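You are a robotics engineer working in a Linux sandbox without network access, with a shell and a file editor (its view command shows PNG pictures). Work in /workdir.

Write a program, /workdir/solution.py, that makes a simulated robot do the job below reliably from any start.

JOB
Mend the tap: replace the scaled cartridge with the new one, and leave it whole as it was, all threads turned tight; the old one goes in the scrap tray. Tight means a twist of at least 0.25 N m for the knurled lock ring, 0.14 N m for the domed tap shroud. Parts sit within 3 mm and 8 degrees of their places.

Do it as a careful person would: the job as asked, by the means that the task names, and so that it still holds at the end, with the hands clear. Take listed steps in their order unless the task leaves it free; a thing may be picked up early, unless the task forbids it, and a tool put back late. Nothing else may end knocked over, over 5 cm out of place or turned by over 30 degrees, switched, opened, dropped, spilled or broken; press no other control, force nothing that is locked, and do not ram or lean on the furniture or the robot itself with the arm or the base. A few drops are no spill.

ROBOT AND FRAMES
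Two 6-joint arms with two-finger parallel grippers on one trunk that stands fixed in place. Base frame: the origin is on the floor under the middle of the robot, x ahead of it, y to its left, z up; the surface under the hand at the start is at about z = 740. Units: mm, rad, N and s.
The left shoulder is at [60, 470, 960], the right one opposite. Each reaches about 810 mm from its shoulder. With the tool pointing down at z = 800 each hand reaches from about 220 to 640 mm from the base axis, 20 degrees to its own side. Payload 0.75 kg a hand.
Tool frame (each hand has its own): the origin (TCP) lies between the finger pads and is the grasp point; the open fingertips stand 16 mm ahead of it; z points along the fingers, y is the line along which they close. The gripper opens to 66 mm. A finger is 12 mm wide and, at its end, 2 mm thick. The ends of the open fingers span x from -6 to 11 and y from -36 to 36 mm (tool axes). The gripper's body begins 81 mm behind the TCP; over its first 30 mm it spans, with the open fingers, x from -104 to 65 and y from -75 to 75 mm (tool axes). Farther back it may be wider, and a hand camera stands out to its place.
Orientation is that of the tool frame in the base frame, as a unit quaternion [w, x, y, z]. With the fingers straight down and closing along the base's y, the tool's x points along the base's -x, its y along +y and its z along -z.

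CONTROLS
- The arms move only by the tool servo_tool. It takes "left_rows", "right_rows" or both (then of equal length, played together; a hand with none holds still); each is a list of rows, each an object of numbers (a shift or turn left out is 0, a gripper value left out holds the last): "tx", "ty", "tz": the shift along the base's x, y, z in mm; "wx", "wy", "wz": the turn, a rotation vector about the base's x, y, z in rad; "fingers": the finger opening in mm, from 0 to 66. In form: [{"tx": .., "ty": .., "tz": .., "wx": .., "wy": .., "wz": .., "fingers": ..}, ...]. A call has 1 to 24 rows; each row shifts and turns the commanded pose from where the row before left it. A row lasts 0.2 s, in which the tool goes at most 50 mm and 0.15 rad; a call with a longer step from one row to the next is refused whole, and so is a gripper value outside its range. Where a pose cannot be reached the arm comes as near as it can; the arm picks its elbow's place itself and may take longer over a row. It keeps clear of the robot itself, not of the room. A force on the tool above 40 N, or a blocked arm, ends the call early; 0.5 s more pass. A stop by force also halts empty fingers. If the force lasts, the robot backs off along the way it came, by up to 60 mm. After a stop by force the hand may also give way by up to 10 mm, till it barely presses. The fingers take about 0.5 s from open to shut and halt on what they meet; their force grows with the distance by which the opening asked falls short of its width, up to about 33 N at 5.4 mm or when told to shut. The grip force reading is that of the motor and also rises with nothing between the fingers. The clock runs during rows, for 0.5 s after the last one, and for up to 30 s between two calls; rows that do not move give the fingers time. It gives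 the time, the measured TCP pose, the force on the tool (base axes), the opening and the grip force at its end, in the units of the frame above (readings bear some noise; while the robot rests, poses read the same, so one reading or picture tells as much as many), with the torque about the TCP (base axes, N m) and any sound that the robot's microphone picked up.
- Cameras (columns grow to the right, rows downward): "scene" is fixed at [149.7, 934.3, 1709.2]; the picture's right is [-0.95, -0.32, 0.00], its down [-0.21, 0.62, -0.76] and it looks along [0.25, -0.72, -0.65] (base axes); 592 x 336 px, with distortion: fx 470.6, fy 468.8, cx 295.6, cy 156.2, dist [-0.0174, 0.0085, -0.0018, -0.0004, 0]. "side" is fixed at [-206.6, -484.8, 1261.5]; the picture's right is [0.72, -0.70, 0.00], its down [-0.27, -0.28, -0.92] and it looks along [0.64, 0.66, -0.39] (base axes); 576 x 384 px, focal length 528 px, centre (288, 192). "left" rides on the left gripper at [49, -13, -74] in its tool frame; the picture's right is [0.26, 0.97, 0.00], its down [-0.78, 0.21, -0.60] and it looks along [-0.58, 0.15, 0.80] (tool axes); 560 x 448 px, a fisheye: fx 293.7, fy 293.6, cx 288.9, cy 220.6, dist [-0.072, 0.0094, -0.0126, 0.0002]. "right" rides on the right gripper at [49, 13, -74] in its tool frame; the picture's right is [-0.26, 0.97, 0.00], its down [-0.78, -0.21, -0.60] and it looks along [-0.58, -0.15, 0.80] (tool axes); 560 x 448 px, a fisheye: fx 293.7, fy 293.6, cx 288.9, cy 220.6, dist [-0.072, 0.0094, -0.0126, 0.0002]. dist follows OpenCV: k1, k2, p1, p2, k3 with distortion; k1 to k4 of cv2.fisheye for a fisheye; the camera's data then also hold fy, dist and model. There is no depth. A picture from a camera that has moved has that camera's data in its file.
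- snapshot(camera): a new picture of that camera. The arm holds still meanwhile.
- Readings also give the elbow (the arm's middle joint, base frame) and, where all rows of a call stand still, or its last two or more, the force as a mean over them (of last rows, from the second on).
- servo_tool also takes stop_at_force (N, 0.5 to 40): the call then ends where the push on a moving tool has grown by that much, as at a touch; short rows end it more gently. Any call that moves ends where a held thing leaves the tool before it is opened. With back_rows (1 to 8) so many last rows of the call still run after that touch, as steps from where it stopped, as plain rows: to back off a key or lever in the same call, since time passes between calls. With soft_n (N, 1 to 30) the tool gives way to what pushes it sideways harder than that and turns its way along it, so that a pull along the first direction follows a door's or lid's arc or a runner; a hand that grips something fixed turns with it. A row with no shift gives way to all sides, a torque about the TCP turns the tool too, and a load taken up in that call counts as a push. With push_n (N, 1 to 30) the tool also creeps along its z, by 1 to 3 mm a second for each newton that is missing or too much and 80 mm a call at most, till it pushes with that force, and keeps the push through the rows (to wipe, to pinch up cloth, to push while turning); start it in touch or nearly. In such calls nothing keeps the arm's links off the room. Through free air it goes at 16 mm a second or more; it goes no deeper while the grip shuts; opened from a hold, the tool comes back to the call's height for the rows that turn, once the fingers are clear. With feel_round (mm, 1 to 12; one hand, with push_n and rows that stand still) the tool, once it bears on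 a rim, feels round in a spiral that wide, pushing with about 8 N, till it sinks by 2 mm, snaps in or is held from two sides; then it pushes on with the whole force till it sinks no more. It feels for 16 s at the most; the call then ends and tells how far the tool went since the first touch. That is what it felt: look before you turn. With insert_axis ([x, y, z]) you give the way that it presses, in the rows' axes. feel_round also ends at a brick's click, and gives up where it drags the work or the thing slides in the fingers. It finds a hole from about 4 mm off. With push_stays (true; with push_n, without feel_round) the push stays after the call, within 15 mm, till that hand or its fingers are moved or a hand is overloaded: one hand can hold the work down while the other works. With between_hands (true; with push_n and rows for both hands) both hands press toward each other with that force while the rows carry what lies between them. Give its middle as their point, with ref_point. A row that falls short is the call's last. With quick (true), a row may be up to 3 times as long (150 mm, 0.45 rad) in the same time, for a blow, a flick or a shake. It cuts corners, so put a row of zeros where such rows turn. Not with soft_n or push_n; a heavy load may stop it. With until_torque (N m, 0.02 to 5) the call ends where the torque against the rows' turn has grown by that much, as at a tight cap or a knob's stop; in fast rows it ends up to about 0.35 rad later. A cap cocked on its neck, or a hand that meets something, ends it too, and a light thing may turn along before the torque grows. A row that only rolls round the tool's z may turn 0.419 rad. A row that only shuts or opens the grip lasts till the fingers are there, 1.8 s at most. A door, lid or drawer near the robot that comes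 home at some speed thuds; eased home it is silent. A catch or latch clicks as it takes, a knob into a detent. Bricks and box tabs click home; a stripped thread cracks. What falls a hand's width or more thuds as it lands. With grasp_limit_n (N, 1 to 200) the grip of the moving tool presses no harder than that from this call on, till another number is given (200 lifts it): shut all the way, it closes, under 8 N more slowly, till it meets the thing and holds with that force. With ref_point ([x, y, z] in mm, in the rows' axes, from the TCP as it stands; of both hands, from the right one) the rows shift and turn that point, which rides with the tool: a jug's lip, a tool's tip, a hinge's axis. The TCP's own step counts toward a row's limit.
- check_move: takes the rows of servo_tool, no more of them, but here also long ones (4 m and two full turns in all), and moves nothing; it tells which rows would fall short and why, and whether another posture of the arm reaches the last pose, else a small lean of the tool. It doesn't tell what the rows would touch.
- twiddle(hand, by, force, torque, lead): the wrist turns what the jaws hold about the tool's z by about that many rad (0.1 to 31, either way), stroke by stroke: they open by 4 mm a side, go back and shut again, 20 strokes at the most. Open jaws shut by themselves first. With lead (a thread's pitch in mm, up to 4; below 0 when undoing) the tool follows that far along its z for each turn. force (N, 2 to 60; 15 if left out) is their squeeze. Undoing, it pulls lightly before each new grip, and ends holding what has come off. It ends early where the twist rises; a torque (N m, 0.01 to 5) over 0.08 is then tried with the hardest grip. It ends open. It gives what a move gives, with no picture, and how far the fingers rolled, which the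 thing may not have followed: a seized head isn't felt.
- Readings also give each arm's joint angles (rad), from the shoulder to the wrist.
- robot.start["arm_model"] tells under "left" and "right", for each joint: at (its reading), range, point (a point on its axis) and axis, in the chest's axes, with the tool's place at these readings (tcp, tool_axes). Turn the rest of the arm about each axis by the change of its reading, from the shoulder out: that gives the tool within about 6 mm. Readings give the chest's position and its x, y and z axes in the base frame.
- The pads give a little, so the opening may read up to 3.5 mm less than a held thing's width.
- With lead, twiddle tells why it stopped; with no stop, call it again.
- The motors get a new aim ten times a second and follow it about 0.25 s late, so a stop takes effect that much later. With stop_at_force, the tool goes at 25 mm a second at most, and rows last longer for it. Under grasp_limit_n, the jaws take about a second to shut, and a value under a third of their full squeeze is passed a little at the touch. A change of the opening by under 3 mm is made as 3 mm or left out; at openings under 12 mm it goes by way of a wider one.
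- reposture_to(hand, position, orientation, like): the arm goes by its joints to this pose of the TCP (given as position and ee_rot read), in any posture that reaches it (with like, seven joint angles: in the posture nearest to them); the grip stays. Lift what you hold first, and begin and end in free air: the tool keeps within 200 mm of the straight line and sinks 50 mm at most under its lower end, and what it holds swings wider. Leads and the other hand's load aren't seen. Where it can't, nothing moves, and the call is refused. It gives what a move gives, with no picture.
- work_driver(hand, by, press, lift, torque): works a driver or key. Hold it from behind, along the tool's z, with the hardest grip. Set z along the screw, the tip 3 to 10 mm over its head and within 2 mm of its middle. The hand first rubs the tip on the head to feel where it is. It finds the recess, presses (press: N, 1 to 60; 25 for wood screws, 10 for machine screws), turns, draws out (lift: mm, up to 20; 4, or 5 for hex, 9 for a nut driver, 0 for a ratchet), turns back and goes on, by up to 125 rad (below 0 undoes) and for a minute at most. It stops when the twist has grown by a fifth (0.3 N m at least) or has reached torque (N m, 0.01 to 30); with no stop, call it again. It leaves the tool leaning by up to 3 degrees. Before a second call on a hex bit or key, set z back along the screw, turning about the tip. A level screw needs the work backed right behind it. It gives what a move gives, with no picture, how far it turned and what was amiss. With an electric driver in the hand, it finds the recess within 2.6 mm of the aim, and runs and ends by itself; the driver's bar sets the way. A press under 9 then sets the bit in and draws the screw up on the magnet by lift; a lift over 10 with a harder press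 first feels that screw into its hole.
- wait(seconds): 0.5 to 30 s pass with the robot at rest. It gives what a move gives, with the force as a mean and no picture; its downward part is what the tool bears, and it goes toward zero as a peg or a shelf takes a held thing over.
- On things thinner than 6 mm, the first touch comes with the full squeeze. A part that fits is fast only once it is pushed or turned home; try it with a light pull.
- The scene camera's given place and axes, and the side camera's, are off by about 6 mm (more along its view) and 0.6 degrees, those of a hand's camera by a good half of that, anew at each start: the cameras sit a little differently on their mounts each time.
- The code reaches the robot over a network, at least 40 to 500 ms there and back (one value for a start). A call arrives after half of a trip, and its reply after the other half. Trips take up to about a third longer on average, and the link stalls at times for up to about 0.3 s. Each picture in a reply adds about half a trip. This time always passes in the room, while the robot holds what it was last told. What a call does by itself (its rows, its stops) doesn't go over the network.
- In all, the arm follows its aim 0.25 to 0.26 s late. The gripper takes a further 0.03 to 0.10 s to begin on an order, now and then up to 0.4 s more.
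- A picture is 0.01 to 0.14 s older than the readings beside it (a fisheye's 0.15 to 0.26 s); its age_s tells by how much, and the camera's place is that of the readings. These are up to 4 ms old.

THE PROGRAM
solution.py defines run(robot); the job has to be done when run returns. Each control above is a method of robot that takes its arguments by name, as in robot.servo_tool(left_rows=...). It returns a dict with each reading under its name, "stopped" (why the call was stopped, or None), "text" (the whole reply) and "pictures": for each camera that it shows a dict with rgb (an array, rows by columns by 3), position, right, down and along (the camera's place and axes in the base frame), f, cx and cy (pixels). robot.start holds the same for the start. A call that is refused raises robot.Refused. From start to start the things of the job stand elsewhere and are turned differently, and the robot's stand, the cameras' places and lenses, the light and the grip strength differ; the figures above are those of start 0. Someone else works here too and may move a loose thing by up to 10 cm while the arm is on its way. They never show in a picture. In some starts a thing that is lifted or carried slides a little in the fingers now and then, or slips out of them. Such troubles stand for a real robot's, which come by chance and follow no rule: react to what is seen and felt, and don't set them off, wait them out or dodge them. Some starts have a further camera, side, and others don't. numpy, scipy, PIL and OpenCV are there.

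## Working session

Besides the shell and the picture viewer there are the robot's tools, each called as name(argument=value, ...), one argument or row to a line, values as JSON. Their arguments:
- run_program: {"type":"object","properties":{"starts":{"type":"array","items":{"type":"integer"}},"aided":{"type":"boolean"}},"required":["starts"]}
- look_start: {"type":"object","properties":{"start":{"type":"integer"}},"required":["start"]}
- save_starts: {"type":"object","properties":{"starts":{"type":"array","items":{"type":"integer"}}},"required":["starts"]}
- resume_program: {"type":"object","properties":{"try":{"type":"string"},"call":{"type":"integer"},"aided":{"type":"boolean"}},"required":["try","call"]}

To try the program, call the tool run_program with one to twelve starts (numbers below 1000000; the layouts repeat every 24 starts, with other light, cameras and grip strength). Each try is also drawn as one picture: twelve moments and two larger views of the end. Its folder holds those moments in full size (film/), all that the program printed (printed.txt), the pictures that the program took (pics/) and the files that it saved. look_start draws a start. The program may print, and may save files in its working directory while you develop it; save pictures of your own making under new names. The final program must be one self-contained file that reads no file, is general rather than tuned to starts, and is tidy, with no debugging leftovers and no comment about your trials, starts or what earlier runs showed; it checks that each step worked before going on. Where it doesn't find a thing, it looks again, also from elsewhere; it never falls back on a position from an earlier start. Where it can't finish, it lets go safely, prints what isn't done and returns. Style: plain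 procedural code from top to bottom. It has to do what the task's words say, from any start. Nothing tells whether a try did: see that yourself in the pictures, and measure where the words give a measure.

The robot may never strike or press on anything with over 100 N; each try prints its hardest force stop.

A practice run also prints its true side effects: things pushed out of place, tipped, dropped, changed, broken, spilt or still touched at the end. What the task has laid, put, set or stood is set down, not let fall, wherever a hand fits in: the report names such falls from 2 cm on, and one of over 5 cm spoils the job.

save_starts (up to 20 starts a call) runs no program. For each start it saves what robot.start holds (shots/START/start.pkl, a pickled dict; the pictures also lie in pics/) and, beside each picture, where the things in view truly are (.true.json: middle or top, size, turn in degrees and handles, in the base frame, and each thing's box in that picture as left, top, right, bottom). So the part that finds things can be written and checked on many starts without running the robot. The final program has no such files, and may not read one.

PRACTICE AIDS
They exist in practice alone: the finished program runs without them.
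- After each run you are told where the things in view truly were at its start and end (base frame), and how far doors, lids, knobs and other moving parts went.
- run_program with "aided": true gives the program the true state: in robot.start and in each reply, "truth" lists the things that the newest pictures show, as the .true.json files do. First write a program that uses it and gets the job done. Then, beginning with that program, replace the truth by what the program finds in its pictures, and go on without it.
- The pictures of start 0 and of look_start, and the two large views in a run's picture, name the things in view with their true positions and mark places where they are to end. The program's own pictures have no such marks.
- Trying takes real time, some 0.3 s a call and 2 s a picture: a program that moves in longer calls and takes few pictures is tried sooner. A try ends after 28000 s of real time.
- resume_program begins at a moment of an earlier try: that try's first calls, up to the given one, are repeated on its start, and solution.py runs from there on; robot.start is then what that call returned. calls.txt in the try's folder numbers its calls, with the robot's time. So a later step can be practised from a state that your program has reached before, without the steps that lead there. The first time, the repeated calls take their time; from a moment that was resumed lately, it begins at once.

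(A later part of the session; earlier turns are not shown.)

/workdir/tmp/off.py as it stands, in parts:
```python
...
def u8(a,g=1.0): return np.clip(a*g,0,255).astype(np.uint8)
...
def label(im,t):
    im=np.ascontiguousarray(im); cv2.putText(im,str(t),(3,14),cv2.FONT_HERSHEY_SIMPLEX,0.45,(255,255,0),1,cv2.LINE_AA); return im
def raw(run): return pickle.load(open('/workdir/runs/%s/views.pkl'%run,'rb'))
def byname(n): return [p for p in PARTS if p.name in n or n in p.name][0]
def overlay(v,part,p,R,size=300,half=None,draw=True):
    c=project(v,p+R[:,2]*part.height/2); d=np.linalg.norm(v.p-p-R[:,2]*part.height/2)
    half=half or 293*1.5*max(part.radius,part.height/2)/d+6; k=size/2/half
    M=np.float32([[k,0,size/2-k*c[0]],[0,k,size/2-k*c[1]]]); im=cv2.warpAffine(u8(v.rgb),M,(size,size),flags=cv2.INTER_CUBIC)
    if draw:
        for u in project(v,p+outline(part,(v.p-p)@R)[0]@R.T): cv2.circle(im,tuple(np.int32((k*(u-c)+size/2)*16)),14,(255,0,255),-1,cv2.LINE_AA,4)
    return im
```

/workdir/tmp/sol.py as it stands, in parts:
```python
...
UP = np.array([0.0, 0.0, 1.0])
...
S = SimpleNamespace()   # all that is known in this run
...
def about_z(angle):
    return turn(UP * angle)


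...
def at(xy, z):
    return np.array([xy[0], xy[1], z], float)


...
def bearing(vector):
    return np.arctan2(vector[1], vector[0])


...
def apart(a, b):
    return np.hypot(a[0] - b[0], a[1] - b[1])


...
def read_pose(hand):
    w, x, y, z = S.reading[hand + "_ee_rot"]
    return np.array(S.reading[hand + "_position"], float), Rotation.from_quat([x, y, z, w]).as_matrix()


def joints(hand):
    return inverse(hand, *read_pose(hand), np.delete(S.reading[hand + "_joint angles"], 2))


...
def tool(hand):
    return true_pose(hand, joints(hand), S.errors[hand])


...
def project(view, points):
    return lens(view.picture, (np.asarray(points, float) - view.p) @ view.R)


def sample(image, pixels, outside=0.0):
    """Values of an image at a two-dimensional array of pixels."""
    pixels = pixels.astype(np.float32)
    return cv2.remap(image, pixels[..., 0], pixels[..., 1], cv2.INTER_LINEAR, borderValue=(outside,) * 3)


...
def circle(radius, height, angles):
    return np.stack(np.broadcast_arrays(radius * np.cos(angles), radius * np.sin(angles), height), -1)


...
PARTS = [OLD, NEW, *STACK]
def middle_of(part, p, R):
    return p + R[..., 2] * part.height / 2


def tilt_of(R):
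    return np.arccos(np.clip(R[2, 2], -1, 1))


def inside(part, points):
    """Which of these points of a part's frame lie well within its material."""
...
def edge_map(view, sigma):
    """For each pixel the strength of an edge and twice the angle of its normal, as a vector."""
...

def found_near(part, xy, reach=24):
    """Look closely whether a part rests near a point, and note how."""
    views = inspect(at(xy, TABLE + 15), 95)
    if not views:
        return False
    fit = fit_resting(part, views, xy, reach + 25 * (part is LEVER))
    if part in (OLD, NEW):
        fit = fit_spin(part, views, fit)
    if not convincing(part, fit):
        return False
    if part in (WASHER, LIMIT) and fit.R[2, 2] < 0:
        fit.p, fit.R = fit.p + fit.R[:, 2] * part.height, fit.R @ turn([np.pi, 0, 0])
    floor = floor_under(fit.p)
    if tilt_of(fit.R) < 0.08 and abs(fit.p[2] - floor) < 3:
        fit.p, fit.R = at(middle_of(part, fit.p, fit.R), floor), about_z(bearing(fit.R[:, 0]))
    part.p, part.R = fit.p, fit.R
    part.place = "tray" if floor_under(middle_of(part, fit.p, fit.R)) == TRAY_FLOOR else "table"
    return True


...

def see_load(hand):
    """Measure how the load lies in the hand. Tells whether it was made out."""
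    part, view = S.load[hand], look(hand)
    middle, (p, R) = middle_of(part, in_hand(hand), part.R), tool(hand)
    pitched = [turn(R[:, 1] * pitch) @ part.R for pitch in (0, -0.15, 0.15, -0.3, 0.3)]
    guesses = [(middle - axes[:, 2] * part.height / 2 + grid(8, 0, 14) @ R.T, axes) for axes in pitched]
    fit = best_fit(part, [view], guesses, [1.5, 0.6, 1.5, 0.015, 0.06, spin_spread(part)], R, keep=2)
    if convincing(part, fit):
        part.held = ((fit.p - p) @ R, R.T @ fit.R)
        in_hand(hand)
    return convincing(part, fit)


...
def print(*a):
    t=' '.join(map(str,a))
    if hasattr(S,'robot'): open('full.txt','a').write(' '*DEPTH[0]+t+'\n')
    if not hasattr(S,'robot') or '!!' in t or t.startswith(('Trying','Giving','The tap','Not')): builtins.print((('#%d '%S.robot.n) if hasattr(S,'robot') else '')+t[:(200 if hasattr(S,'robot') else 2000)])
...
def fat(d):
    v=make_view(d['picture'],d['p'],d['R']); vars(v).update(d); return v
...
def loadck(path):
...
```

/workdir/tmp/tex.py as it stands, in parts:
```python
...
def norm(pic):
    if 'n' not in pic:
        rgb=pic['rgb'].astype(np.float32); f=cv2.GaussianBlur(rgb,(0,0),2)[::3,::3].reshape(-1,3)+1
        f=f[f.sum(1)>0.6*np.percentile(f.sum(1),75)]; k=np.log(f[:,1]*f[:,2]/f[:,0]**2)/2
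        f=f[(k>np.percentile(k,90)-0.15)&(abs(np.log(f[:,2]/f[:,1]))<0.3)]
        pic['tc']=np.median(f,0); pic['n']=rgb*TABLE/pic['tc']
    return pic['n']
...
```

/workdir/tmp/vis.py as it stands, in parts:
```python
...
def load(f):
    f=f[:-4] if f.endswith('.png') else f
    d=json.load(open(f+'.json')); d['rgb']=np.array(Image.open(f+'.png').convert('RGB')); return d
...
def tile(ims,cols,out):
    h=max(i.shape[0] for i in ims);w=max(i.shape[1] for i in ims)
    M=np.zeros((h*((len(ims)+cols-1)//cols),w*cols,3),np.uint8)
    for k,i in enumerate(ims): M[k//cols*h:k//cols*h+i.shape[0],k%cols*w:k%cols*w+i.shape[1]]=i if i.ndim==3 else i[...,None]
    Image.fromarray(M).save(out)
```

View /workdir/tmp/a.png

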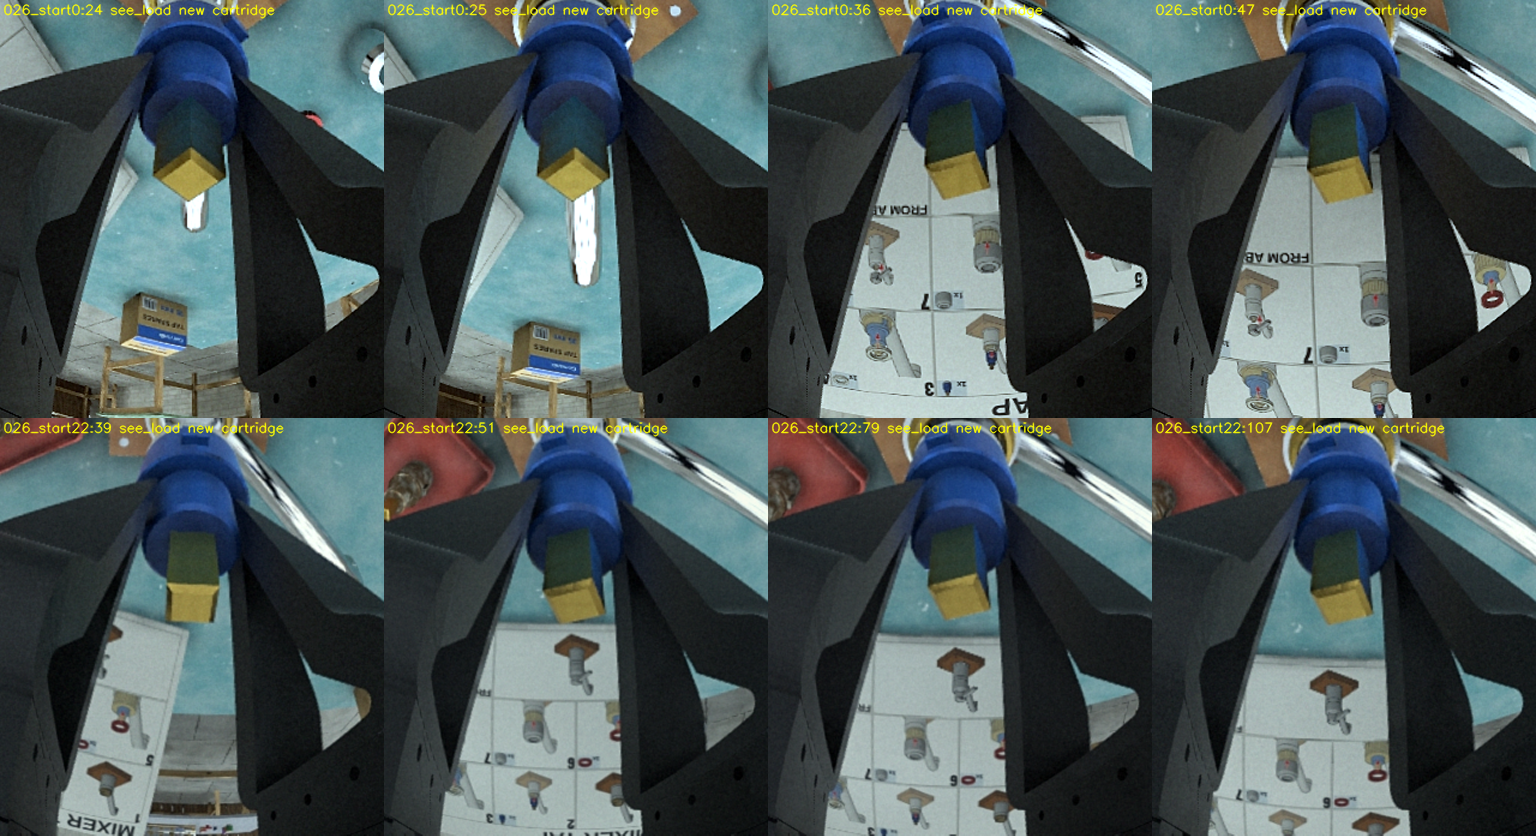

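```bash
cd /workdir/tmp; cat > t12.py <<'E'
from off import *
loadck('/workdir/runs/026_start22/ck_s1.pkl')
print(S.axis,S.errors['left'].round(0))
L=pickle.load(open('/workdir/runs/026_start22/log.pkl','rb'))
for n,name,k,r in L:
    if (425<=n<=466 or 1401<=n<=1432) and 'left_position' in r:
        S.reading=r; p,R=read_pose('left'); q=joints('left')
        print(n,p.round(0),'reach %.1f'%np.linalg.norm(p-200*R[:,2]-S.shoulder['left']),q.round(3),r['left_joint angles'][2],tool('left')[0].round(1))
for run in sorted(glob.glob('/workdir/runs/02[2-6]_*')):
    try: loadck(glob.glob(run+'/ck_s1.pkl')[0]); print(run,apart(S.axis,S.shoulder['left']+S.errors['left'][12:15]).round(1),S.axis.round(1))
    except Exception as e: pass
E
python3 t12.py
```

```text
[515.   130.35] [ -1.  -3.   2.  29.  13. -27.  -1.   1.   1.  -1.  -0.  -1.   0.   0.   0.  -1.   2.   0.]
425 [524. 130. 917.] reach 604.3 [ 0.64  1.04  0.34 -0.03  1.8   0.47] 0.0 [518.9 127.5 917.9]
426 [524. 130. 917.] reach 604.2 [ 0.64  1.04  0.34 -0.03  1.8   0.47] 0.0 [518.9 127.5 917.8]
428 [525. 131. 917.] reach 604.0 [ 0.64  1.03  0.36 -0.04  1.79  0.47] 0.0 [519.7 128.7 917.5]
429 [522. 128. 917.] reach 603.6 [ 0.65  1.03  0.37 -0.04  1.79  0.47] 0.0 [516.4 125.4 917.7]
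430 [522. 128. 917.] reach 603.8 [ 0.65  1.03  0.36 -0.04  1.79  0.47] 0.0 [516.4 125.3 918.1]
431 [522. 127. 918.] reach 604.0 [ 0.65  1.03  0.35 -0.04  1.8   0.47] 0.0 [516.5 125.1 918.3]
432 [522. 127. 918.] reach 603.9 [ 0.65  1.03  0.36 -0.04  1.79  0.47] 0.0 [516.5 125.  918.7]
433 [521. 127. 918.] reach 603.8 [ 0.65  1.03  0.36 -0.04  1.79  0.47] 0.0 [516.2 125.  919.2]
434 [521. 127. 919.] reach 603.8 [ 0.65  1.03  0.36 -0.04  1.79  0.47] 0.0 [516.1 124.9 919.5]
435 [521. 127. 919.] reach 603.9 [ 0.65  1.03  0.36 -0.04  1.79  0.47] 0.0 [516.3 124.9 919.9]
436 [521. 127. 919.] reach 604.0 [ 0.65  1.03  0.35 -0.04  1.8   0.47] 0.0 [516.3 124.8 920.2]
437 [521. 127. 920.] reach 604.1 [ 0.65  1.03  0.35 -0.04  1.8   0.47] 0.0 [516.  124.4 920.6]
438 [521. 127. 920.] reach 603.8 [ 0.65  1.02  0.36 -0.04  1.79  0.48] 0.0 [515.9 124.4 921. ]
439 [521. 126. 921.] reach 604.1 [ 0.65  1.03  0.35 -0.04  1.8   0.48] 0.0 [515.9 124.2 921.5]
440 [523. 134. 922.] reach 603.5 [ 0.64  1.02  0.37 -0.04  1.8   0.47] 0.0 [517.7 131.4 922.5]
441 [518. 154. 974.] reach 603.6 [ 0.61  0.93  0.37 -0.02  1.89  0.48] 0.0 [512.9 151.9 974.9]
442 [517. 138. 974.] reach 603.9 [ 0.64  0.93  0.36 -0.03  1.85  0.48] 0.0 [511.9 135.6 975. ]
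443 [517. 138. 974.] reach 604.0 [ 0.64  0.93  0.36 -0.03  1.85  0.48] 0.0 [511.9 135.5 975.1]
444 [521. 131. 974.] reach 603.6 [ 0.65  0.93  0.37 -0.04  1.81  0.47] 0.0 [515.9 128.8 974.8]
445 [521. 131. 974.] reach 603.6 [ 0.65  0.93  0.37 -0.04  1.8   0.47] 0.0 [515.8 128.7 974.7]
446 [523. 129. 966.] reach 603.8 [ 0.65  0.94  0.36 -0.04  1.8   0.47] 0.0 [518.3 127.1 967.1]
447 [523. 129. 966.] reach 603.7 [ 0.65  0.94  0.37 -0.04  1.79  0.47] 0.0 [518.2 127.  966.9]
448 [523. 129. 966.] reach 603.7 [ 0.65  0.94  0.37 -0.04  1.79  0.47] 0.0 [518.2 126.9 966.7]
449 [523. 129. 966.] reach 603.6 [ 0.65  0.94  0.37 -0.04  1.79  0.47] 0.0 [518.1 126.8 966.6]
450 [523. 129. 966.] reach 603.7 [ 0.65  0.94  0.37 -0.04  1.79  0.47] 0.0 [518.3 126.8 966.3]
451 [523. 129. 966.] reach 603.6 [ 0.65  0.94  0.37 -0.04  1.79  0.47] 0.0 [518.2 126.7 966.2]
452 [523. 129. 966.] reach 603.6 [ 0.65  0.94  0.37 -0.04  1.79  0.47] 0.0 [518.2 126.6 966.1]
454 [523. 128. 965.] reach 603.6 [ 0.65  0.94  0.37 -0.04  1.79  0.47] 0.0 [518.2 126.3 965.6]
455 [517. 133. 924.] reach 603.5 [ 0.65  1.01  0.38 -0.05  1.82  0.46] 0.0 [512.2 130.5 925.1]
456 [517. 133. 924.] reach 603.9 [ 0.65  1.02  0.36 -0.05  1.83  0.46] 0.0 [512.2 130.4 924.9]
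457 [517. 132. 924.] reach 603.9 [ 0.65  1.02  0.36 -0.05  1.83  0.46] 0.0 [512.1 130.3 924.7]
458 [517. 132. 924.] reach 603.8 [ 0.65  1.02  0.36 -0.05  1.83  0.46] 0.0 [511.9 130.  924.6]
459 [517. 132. 924.] reach 603.7 [ 0.65  1.02  0.36 -0.05  1.82  0.46] 0.0 [511.7 130.  924.5]
460 [516. 132. 923.] reach 604.0 [ 0.65  1.02  0.35 -0.05  1.83  0.46] 0.0 [511.5 129.6 924.3]
461 [516. 132. 923.] reach 604.0 [ 0.65  1.02  0.36 -0.05  1.83  0.46] 0.0 [511.5 129.6 924.2]
462 [522. 130. 935.] reach 604.4 [ 0.65  1.01  0.34 -0.05  1.82  0.46] 0.0 [516.5 127.4 935.4]
463 [522. 130. 928.] reach 605.3 [ 0.65  1.05  0.28 -0.05  1.85  0.45] 0.0 [516.6 127.4 928.5]
464 [505. 143. 910.] reach 605.9 [ 0.65  1.12  0.22 -0.05  1.99  0.45] 0.0 [499.8 141.5 910.4]
465 [329. 454. 808.] reach 272.9 [ 0.09  0.12  2.4  -0.08  0.62  0.09] 0.0 [325.5 451.7 807.9]
466 [329. 454. 808.] reach 272.8 [ 0.09  0.12  2.4  -0.08  0.62  0.09] 0.0 [325.4 451.7 807.8]
1401 [522. 132. 929.] reach 602.3 [ 0.63  0.98  0.41 -0.01  1.77  0.67] 0.0 [517.3 130.1 929.8]
1402 [523. 132. 916.] reach 599.7 [ 0.64  0.97  0.48 -0.01  1.72  0.68] 0.0 [518.  130.  917.1]
1403 [524. 132. 909.] reach 597.8 [ 0.64  0.96  0.52 -0.01  1.68  0.68] 0.0 [518.4 129.8 910.2]
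1404 [524. 132. 909.] reach 595.8 [ 0.64  0.94  0.56 -0.01  1.66  0.68] 0.0 [518.3 129.7 909.8]
1405 [523. 132. 911.] reach 595.9 [ 0.64  0.94  0.56 -0.01  1.66  0.68] 0.0 [517.6 130.1 912. ]
1406 [524. 132. 911.] reach 596.1 [ 0.64  0.94  0.56 -0.02  1.66  0.68] 0.0 [519.  129.5 911.7]
1407 [517. 137. 926.] reach 605.3 [ 0.63  1.05  0.29 -0.01  1.89  0.69] 0.0 [511.7 134.8 927.5]
1408 [488. 152. 888.] reach 605.0 [ 0.64  1.12  0.3  -0.01  2.02  0.69] 0.0 [483.4 150.2 889.9]
1409 [522. 136. 955.] reach 606.2 [ 0.64  1.04  0.22 -0.03  1.91  0.65] 0.0 [515.7 134.7 950.6]
1410 [523. 136. 960.] reach 605.5 [ 0.64  1.    0.27 -0.03  1.87  0.65] 0.0 [518.5 133.4 960.3]
1411 [525. 133. 955.] reach 604.6 [ 0.64  0.98  0.33 -0.03  1.82  0.66] 0.0 [520.3 130.4 956.1]
1412 [523. 134. 962.] reach 604.1 [ 0.64  0.96  0.35 -0.03  1.82  0.66] 0.0 [517.7 131.3 962.2]
1413 [522. 133. 953.] reach 604.1 [ 0.64  0.97  0.35 -0.03  1.82  0.66] 0.0 [517.5 130.5 953.8]
1414 [523. 132. 950.] reach 603.7 [ 0.64  0.97  0.37 -0.03  1.8   0.66] 0.0 [517.7 129.8 950.7]
1415 [523. 132. 948.] reach 603.6 [ 0.64  0.97  0.37 -0.03  1.8   0.66] 0.0 [518.3 129.6 949.3]
1416 [523. 132. 948.] reach 603.6 [ 0.64  0.97  0.37 -0.03  1.8   0.66] 0.0 [518.3 129.6 949.3]
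1417 [523. 132. 948.] reach 603.6 [ 0.64  0.97  0.37 -0.03  1.8   0.66] 0.0 [518.4 129.6 949.2]
1418 [523. 132. 948.] reach 603.7 [ 0.64  0.97  0.37 -0.03  1.8   0.66] 0.0 [518.4 129.5 949.2]
1419 [524. 132. 948.] reach 603.7 [ 0.64  0.97  0.37 -0.03  1.8   0.66] 0.0 [518.5 129.5 949.1]
1420 [524. 132. 948.] reach 603.7 [ 0.64  0.97  0.37 -0.03  1.8   0.66] 0.0 [518.5 129.5 949.1]
1421 [524. 132. 948.] reach 603.8 [ 0.64  0.97  0.36 -0.03  1.8   0.66] 0.0 [518.6 129.4 948.9]
1422 [524. 132. 948.] reach 604.0 [ 0.64  0.98  0.36 -0.03  1.8   0.66] 0.0 [518.8 129.3 948.8]
1423 [524. 131. 948.] reach 604.0 [ 0.64  0.98  0.35 -0.03  1.81  0.66] 0.0 [518.9 129.2 948.6]
1424 [524. 131. 948.] reach 604.0 [ 0.64  0.98  0.35 -0.03  1.8   0.66] 0.0 [519.  129.2 948.3]
1425 [524. 131. 947.] reach 603.9 [ 0.64  0.98  0.36 -0.03  1.8   0.66] 0.0 [518.9 129.1 948. ]
1426 [524. 131. 947.] reach 603.9 [ 0.64  0.98  0.36 -0.03  1.8   0.66] 0.0 [518.9 129.  947.7]
1427 [524. 131. 946.] reach 603.8 [ 0.64  0.98  0.36 -0.03  1.8   0.66] 0.0 [519.1 129.1 947.3]
1428 [524. 131. 946.] reach 603.7 [ 0.64  0.98  0.37 -0.03  1.8   0.66] 0.0 [519.1 129.1 947. ]
1429 [524. 131. 946.] reach 603.7 [ 0.64  0.98  0.37 -0.03  1.8   0.66] 0.0 [519.1 129.1 946.9]
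1430 [524. 132. 948.] reach 603.6 [ 0.64  0.97  0.37 -0.03  1.79  0.66] 0.0 [519.2 129.5 949. ]
1431 [524. 132. 949.] reach 603.4 [ 0.64  0.97  0.38 -0.03  1.79  0.66] 0.0 [519.2 129.5 949.4]
1432 [512. 116. 974.] reach 604.1 [ 0.77  0.95  0.35 -0.32  1.81  0.95] 0.0 [506.6 113.9 973.6]
/workdir/runs/022_start0 530.0 [467.5 131.1]
/workdir/runs/023_start1 534.5 [477.4 136.2]
/workdir/runs/023_start16 530.7 [474. 138.]
/workdir/runs/023_start19 530.7 [471.9 135.3]
/workdir/runs/023_start2 533.6 [470.9 129.6]
/workdir/runs/023_start20 538.2 [472.1 123.8]
/workdir/runs/023_start22 567.5 [513.5 128.9]
/workdir/runs/023_start23 559.9 [461.3  79.5]
/workdir/runs/023_start3 537.1 [484.9 141.6]
/workdir/runs/023_start7 527.5 [458.1 123.9]
/workdir/runs/023_start8 528.3 [461.4 126.6]
/workdir/runs/026_start0 530.8 [468.8 131.4]
/workdir/runs/026_start19 530.7 [470.7 133.9]
/workdir/runs/026_start22 567.8 [515.  130.3]
/workdir/runs/026_start3 537.3 [485.4 141.8]
```

```bash
cd /workdir/tmp; cat t9.py | head -60; cat > t13.py <<'E'
from off import *
import sys
# t13.py run:i,j size cols [draw]: overlay the true upright pose
ims=[]
for spec in sys.argv[1].split():
    run,sel=spec.split(':'); V=raw(run); F=pickle.load(open('/workdir/runs/%s/fits.pkl'%run,'rb'))
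    for i in eval('[%s]'%sel):
        f=[f for f in F if f[2]>=i][0]; part=byname(f[1]); v=fat(V[i]); t=f[8]
        R=about_z(t[1]); p=t[0]-UP*part.height/2
        if len(sys.argv)>4: p,R=f[4],f[5]
        ims+=[label(overlay(v,part,p,R,int(sys.argv[2]),draw=d),'%s:%d e%.2f'%(run,i,f[6])) for d in (False,True)]
tile(ims,int(sys.argv[3]),'/workdir/tmp/a.png')
E
python3 t13.py "026_start0:24,46,60 026_start19:27" 500 4
```

```text
from off import *
import sys
runs=['022_start0','023_start16','023_start19','023_start20','023_start7','023_start8']
groups={p.name:[] for p in PARTS}
for run in runs:
    V=raw(run); open_={}
    for d in V:
        if ' ' not in d['tag']: continue
        kind,name=d['tag'].split(' ',1); part=byname(name)
        if kind in('put','hover','around'):
            p,R,place,_=d['parts'][part.name]
            if place!='table': continue
            g=open_.get(part.name)
            if g is None or apart(g[0],p)>8: g=[p,R,[]]; open_[part.name]=g; groups[part.name].append(g)
            g[2].append(d)
pickle.dump(groups,open('groups.pkl','wb'))
for part in PARTS:
    G=[(p,R,[fat(d) for d in ds]) for p,R,ds in groups[part.name] if len(ds)>=2][:6]
    fits=[refine(part,vs,p,R,[2,2,0.01,0.001,0.001,0.05]) for p,R,vs in G]
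    print(part.name,len(G),[round(f[2],2) for f in fits])
    for r0,z0 in part.profile:
        if not r0: continue
        dr,dz=np.meshgrid(np.arange(-2.5,2.6,0.1),np.arange(-10,10.1,0.5),indexing='ij'); tot=0; n=0
        for (p,R,_),(_,_,vs) in zip(fits,G):
            for v in vs:
                pts,tan,_,_=outline(part,(v.p-p)@R,1.5)
                m=(abs(np.hypot(pts[:,0],pts[:,1])-r0)<1e-3)&(abs(pts[:,2]-z0)<1e-3)
                if not m.any(): continue
                pts,tan=pts[m],tan[m]
                du,dv=(project(v,p+(pts+.5*tan)@R.T)-project(v,p+(pts-.5*tan)@R.T)).T; w=np.hypot(du,dv)
                P=pts[None]+dr.reshape(-1,1,1)*(pts*[1,1,0]/r0)[None]+dz.reshape(-1,1,1)*UP
                e=sample(edge_map(v,1),project(v,p+P@R.T))
                tot=tot+e[...,0]@((dv*dv-du*du)/w)-e[...,1]@(2*du*dv/w); n+=w.sum()
        if n:
            tot=(tot/n).reshape(dr.shape); k=np.unravel_index(tot.argmax(),tot.shape); k0=tot[:,20].argmax()
            print('   (%.1f,%.1f) -> (%.1f,%.2f) %.2f; at z0: r=%.1f %.2f  len %d'%(r0,z0,r0+dr[k],z0+dz[k],tot[k],r0+dr[k0,0],tot[k0,20],n))
```

View /workdir/tmp/a.png

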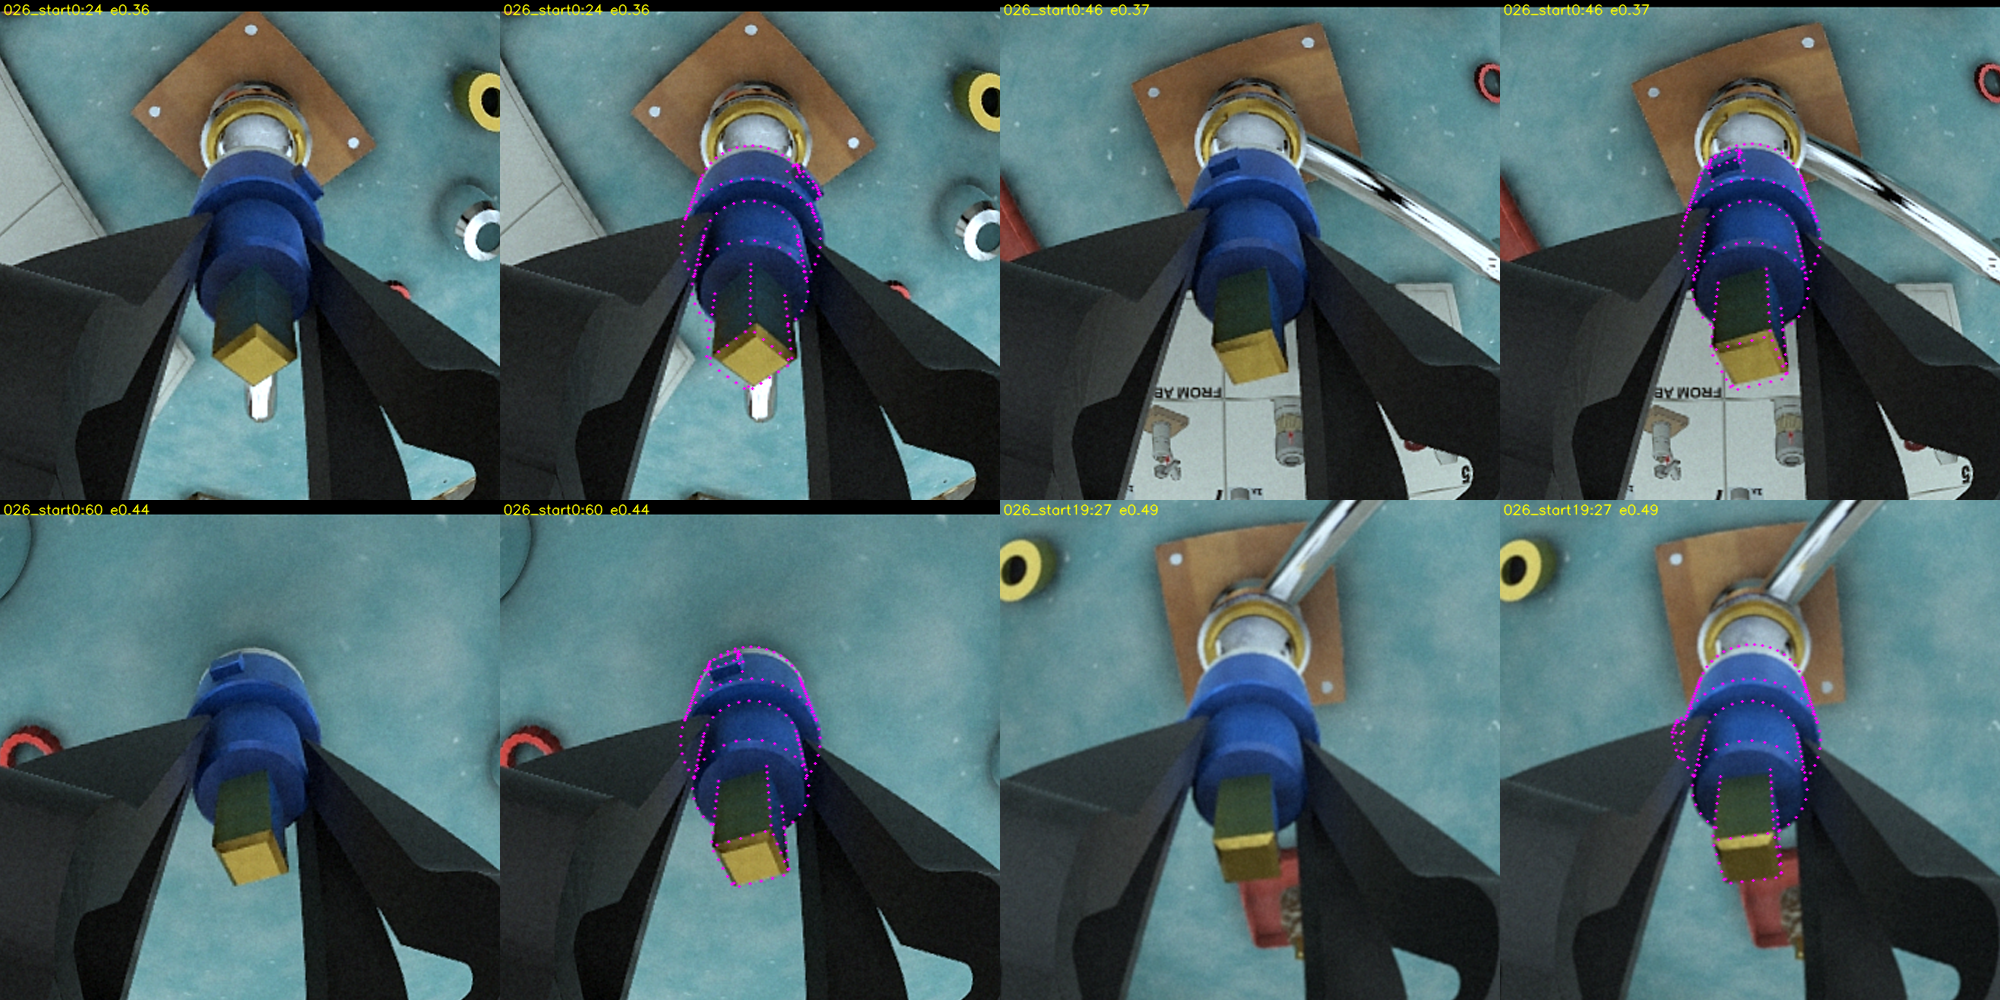

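```bash
cd /workdir/tmp; cat > gather.py <<'E'
from off import *
# all logged fits with their views
def gather(runs,want=None):
    out=[]
    for run in runs:
        V=raw(run); F=pickle.load(open('/workdir/runs/%s/fits.pkl'%run,'rb'))
        for who,name,i,ok,p,R,e,c,t in F:
            if want and not want(who,name): continue
            k=3 if who in('found_near','found_on_tap') else 1
            out.append(SimpleNamespace(run=run,who=who,part=[q for q in PARTS if q.name==name][0],i=i,ok=ok,p=p,R=R,e=e,c=c,t=t,raw=V[i-k+1:i+1]))
    return out
RUNS=['026_start0','026_start19','026_start3','026_start22']
E
cat > t14.py <<'E'
from gather import *
import sys
ims=[]
for part in [byname(n) for n in sys.argv[1:]]:
    G=[g for g in gather(RUNS) if g.part is part and g.ok and g.t and g.t[2]<2 and np.linalg.norm(g.t[0]-middle_of(part,g.p,g.R))<2.2 and tilt_of(g.R)<0.04]
    rr,zz=np.meshgrid(np.arange(8,part.radius+3,0.1),np.arange(part.height+3,-3,-0.2))
    maps=[]
    for kind in (('locate','found_near'),('see_load',)):
        tot=0;n=1e-6
        for g in [g for g in G if g.who in kind][:14]:
            p,R=g.p,g.R
            if g.who!='see_load': p,R=at(middle_of(part,p,R),740),about_z(bearing(R[:,0]))
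            for d in g.raw:
                v=fat(d); eye=(v.p-p)@R; em=edge_map(v,0.8)
                for a in np.arange(0,6.28,0.1):
                    P=circle(rr,zz,a); rays=eye-P; rays/=np.linalg.norm(rays,axis=2,keepdims=True)
                    vis=~np.any([inside(part,P+s*rays) for s in (3,5,8,12,18,26)],0)
                    t=circle(1,0,a+np.pi/2); u0=project(v,p+(P-.5*t)@R.T); u1=project(v,p+(P+.5*t)@R.T); du,dv=np.moveaxis(u1-u0,-1,0); w=np.hypot(du,dv)
                    e=sample(em,(u0+u1)/2); tot=tot+vis*(e[...,0]*(dv*dv-du*du)/w-e[...,1]*2*du*dv/w); n=n+vis*w
        m=tot/(n+0.15*np.max(n)); im=cv2.applyColorMap(u8(m,330),cv2.COLORMAP_INFERNO)[...,::-1]; im=cv2.resize(im,None,fx=2,fy=2.5 if part.height>50 else 4)
        k=12.5 if part.height>50 else 20
        im=np.ascontiguousarray(im)
        for r,z in part.profile: cv2.circle(im,(int((r-8)*20),int((part.height+3-z)*k)),3,(0,255,0),1)
        for z in range(0,int(part.height)+1,5): cv2.putText(im,str(z),(0,int((part.height+3-z)*k)+4),0,0.4,(255,255,255),1)
        for r in range(10,int(part.radius)+3,2): cv2.putText(im,'|%d'%r,((r-8)*20-2,12),0,0.35,(255,255,255),1)
        ims.append(im)
H=max(i.shape[0] for i in ims); Image.fromarray(np.hstack([np.pad(i,((0,H-i.shape[0]),(0,6),(0,0))) for i in ims])).save('a.png')
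E
time python3 t14.py "new cart" washer limit
```

```text
real	1m15.860s
user	1m15.589s
sys	0m0.452s
```

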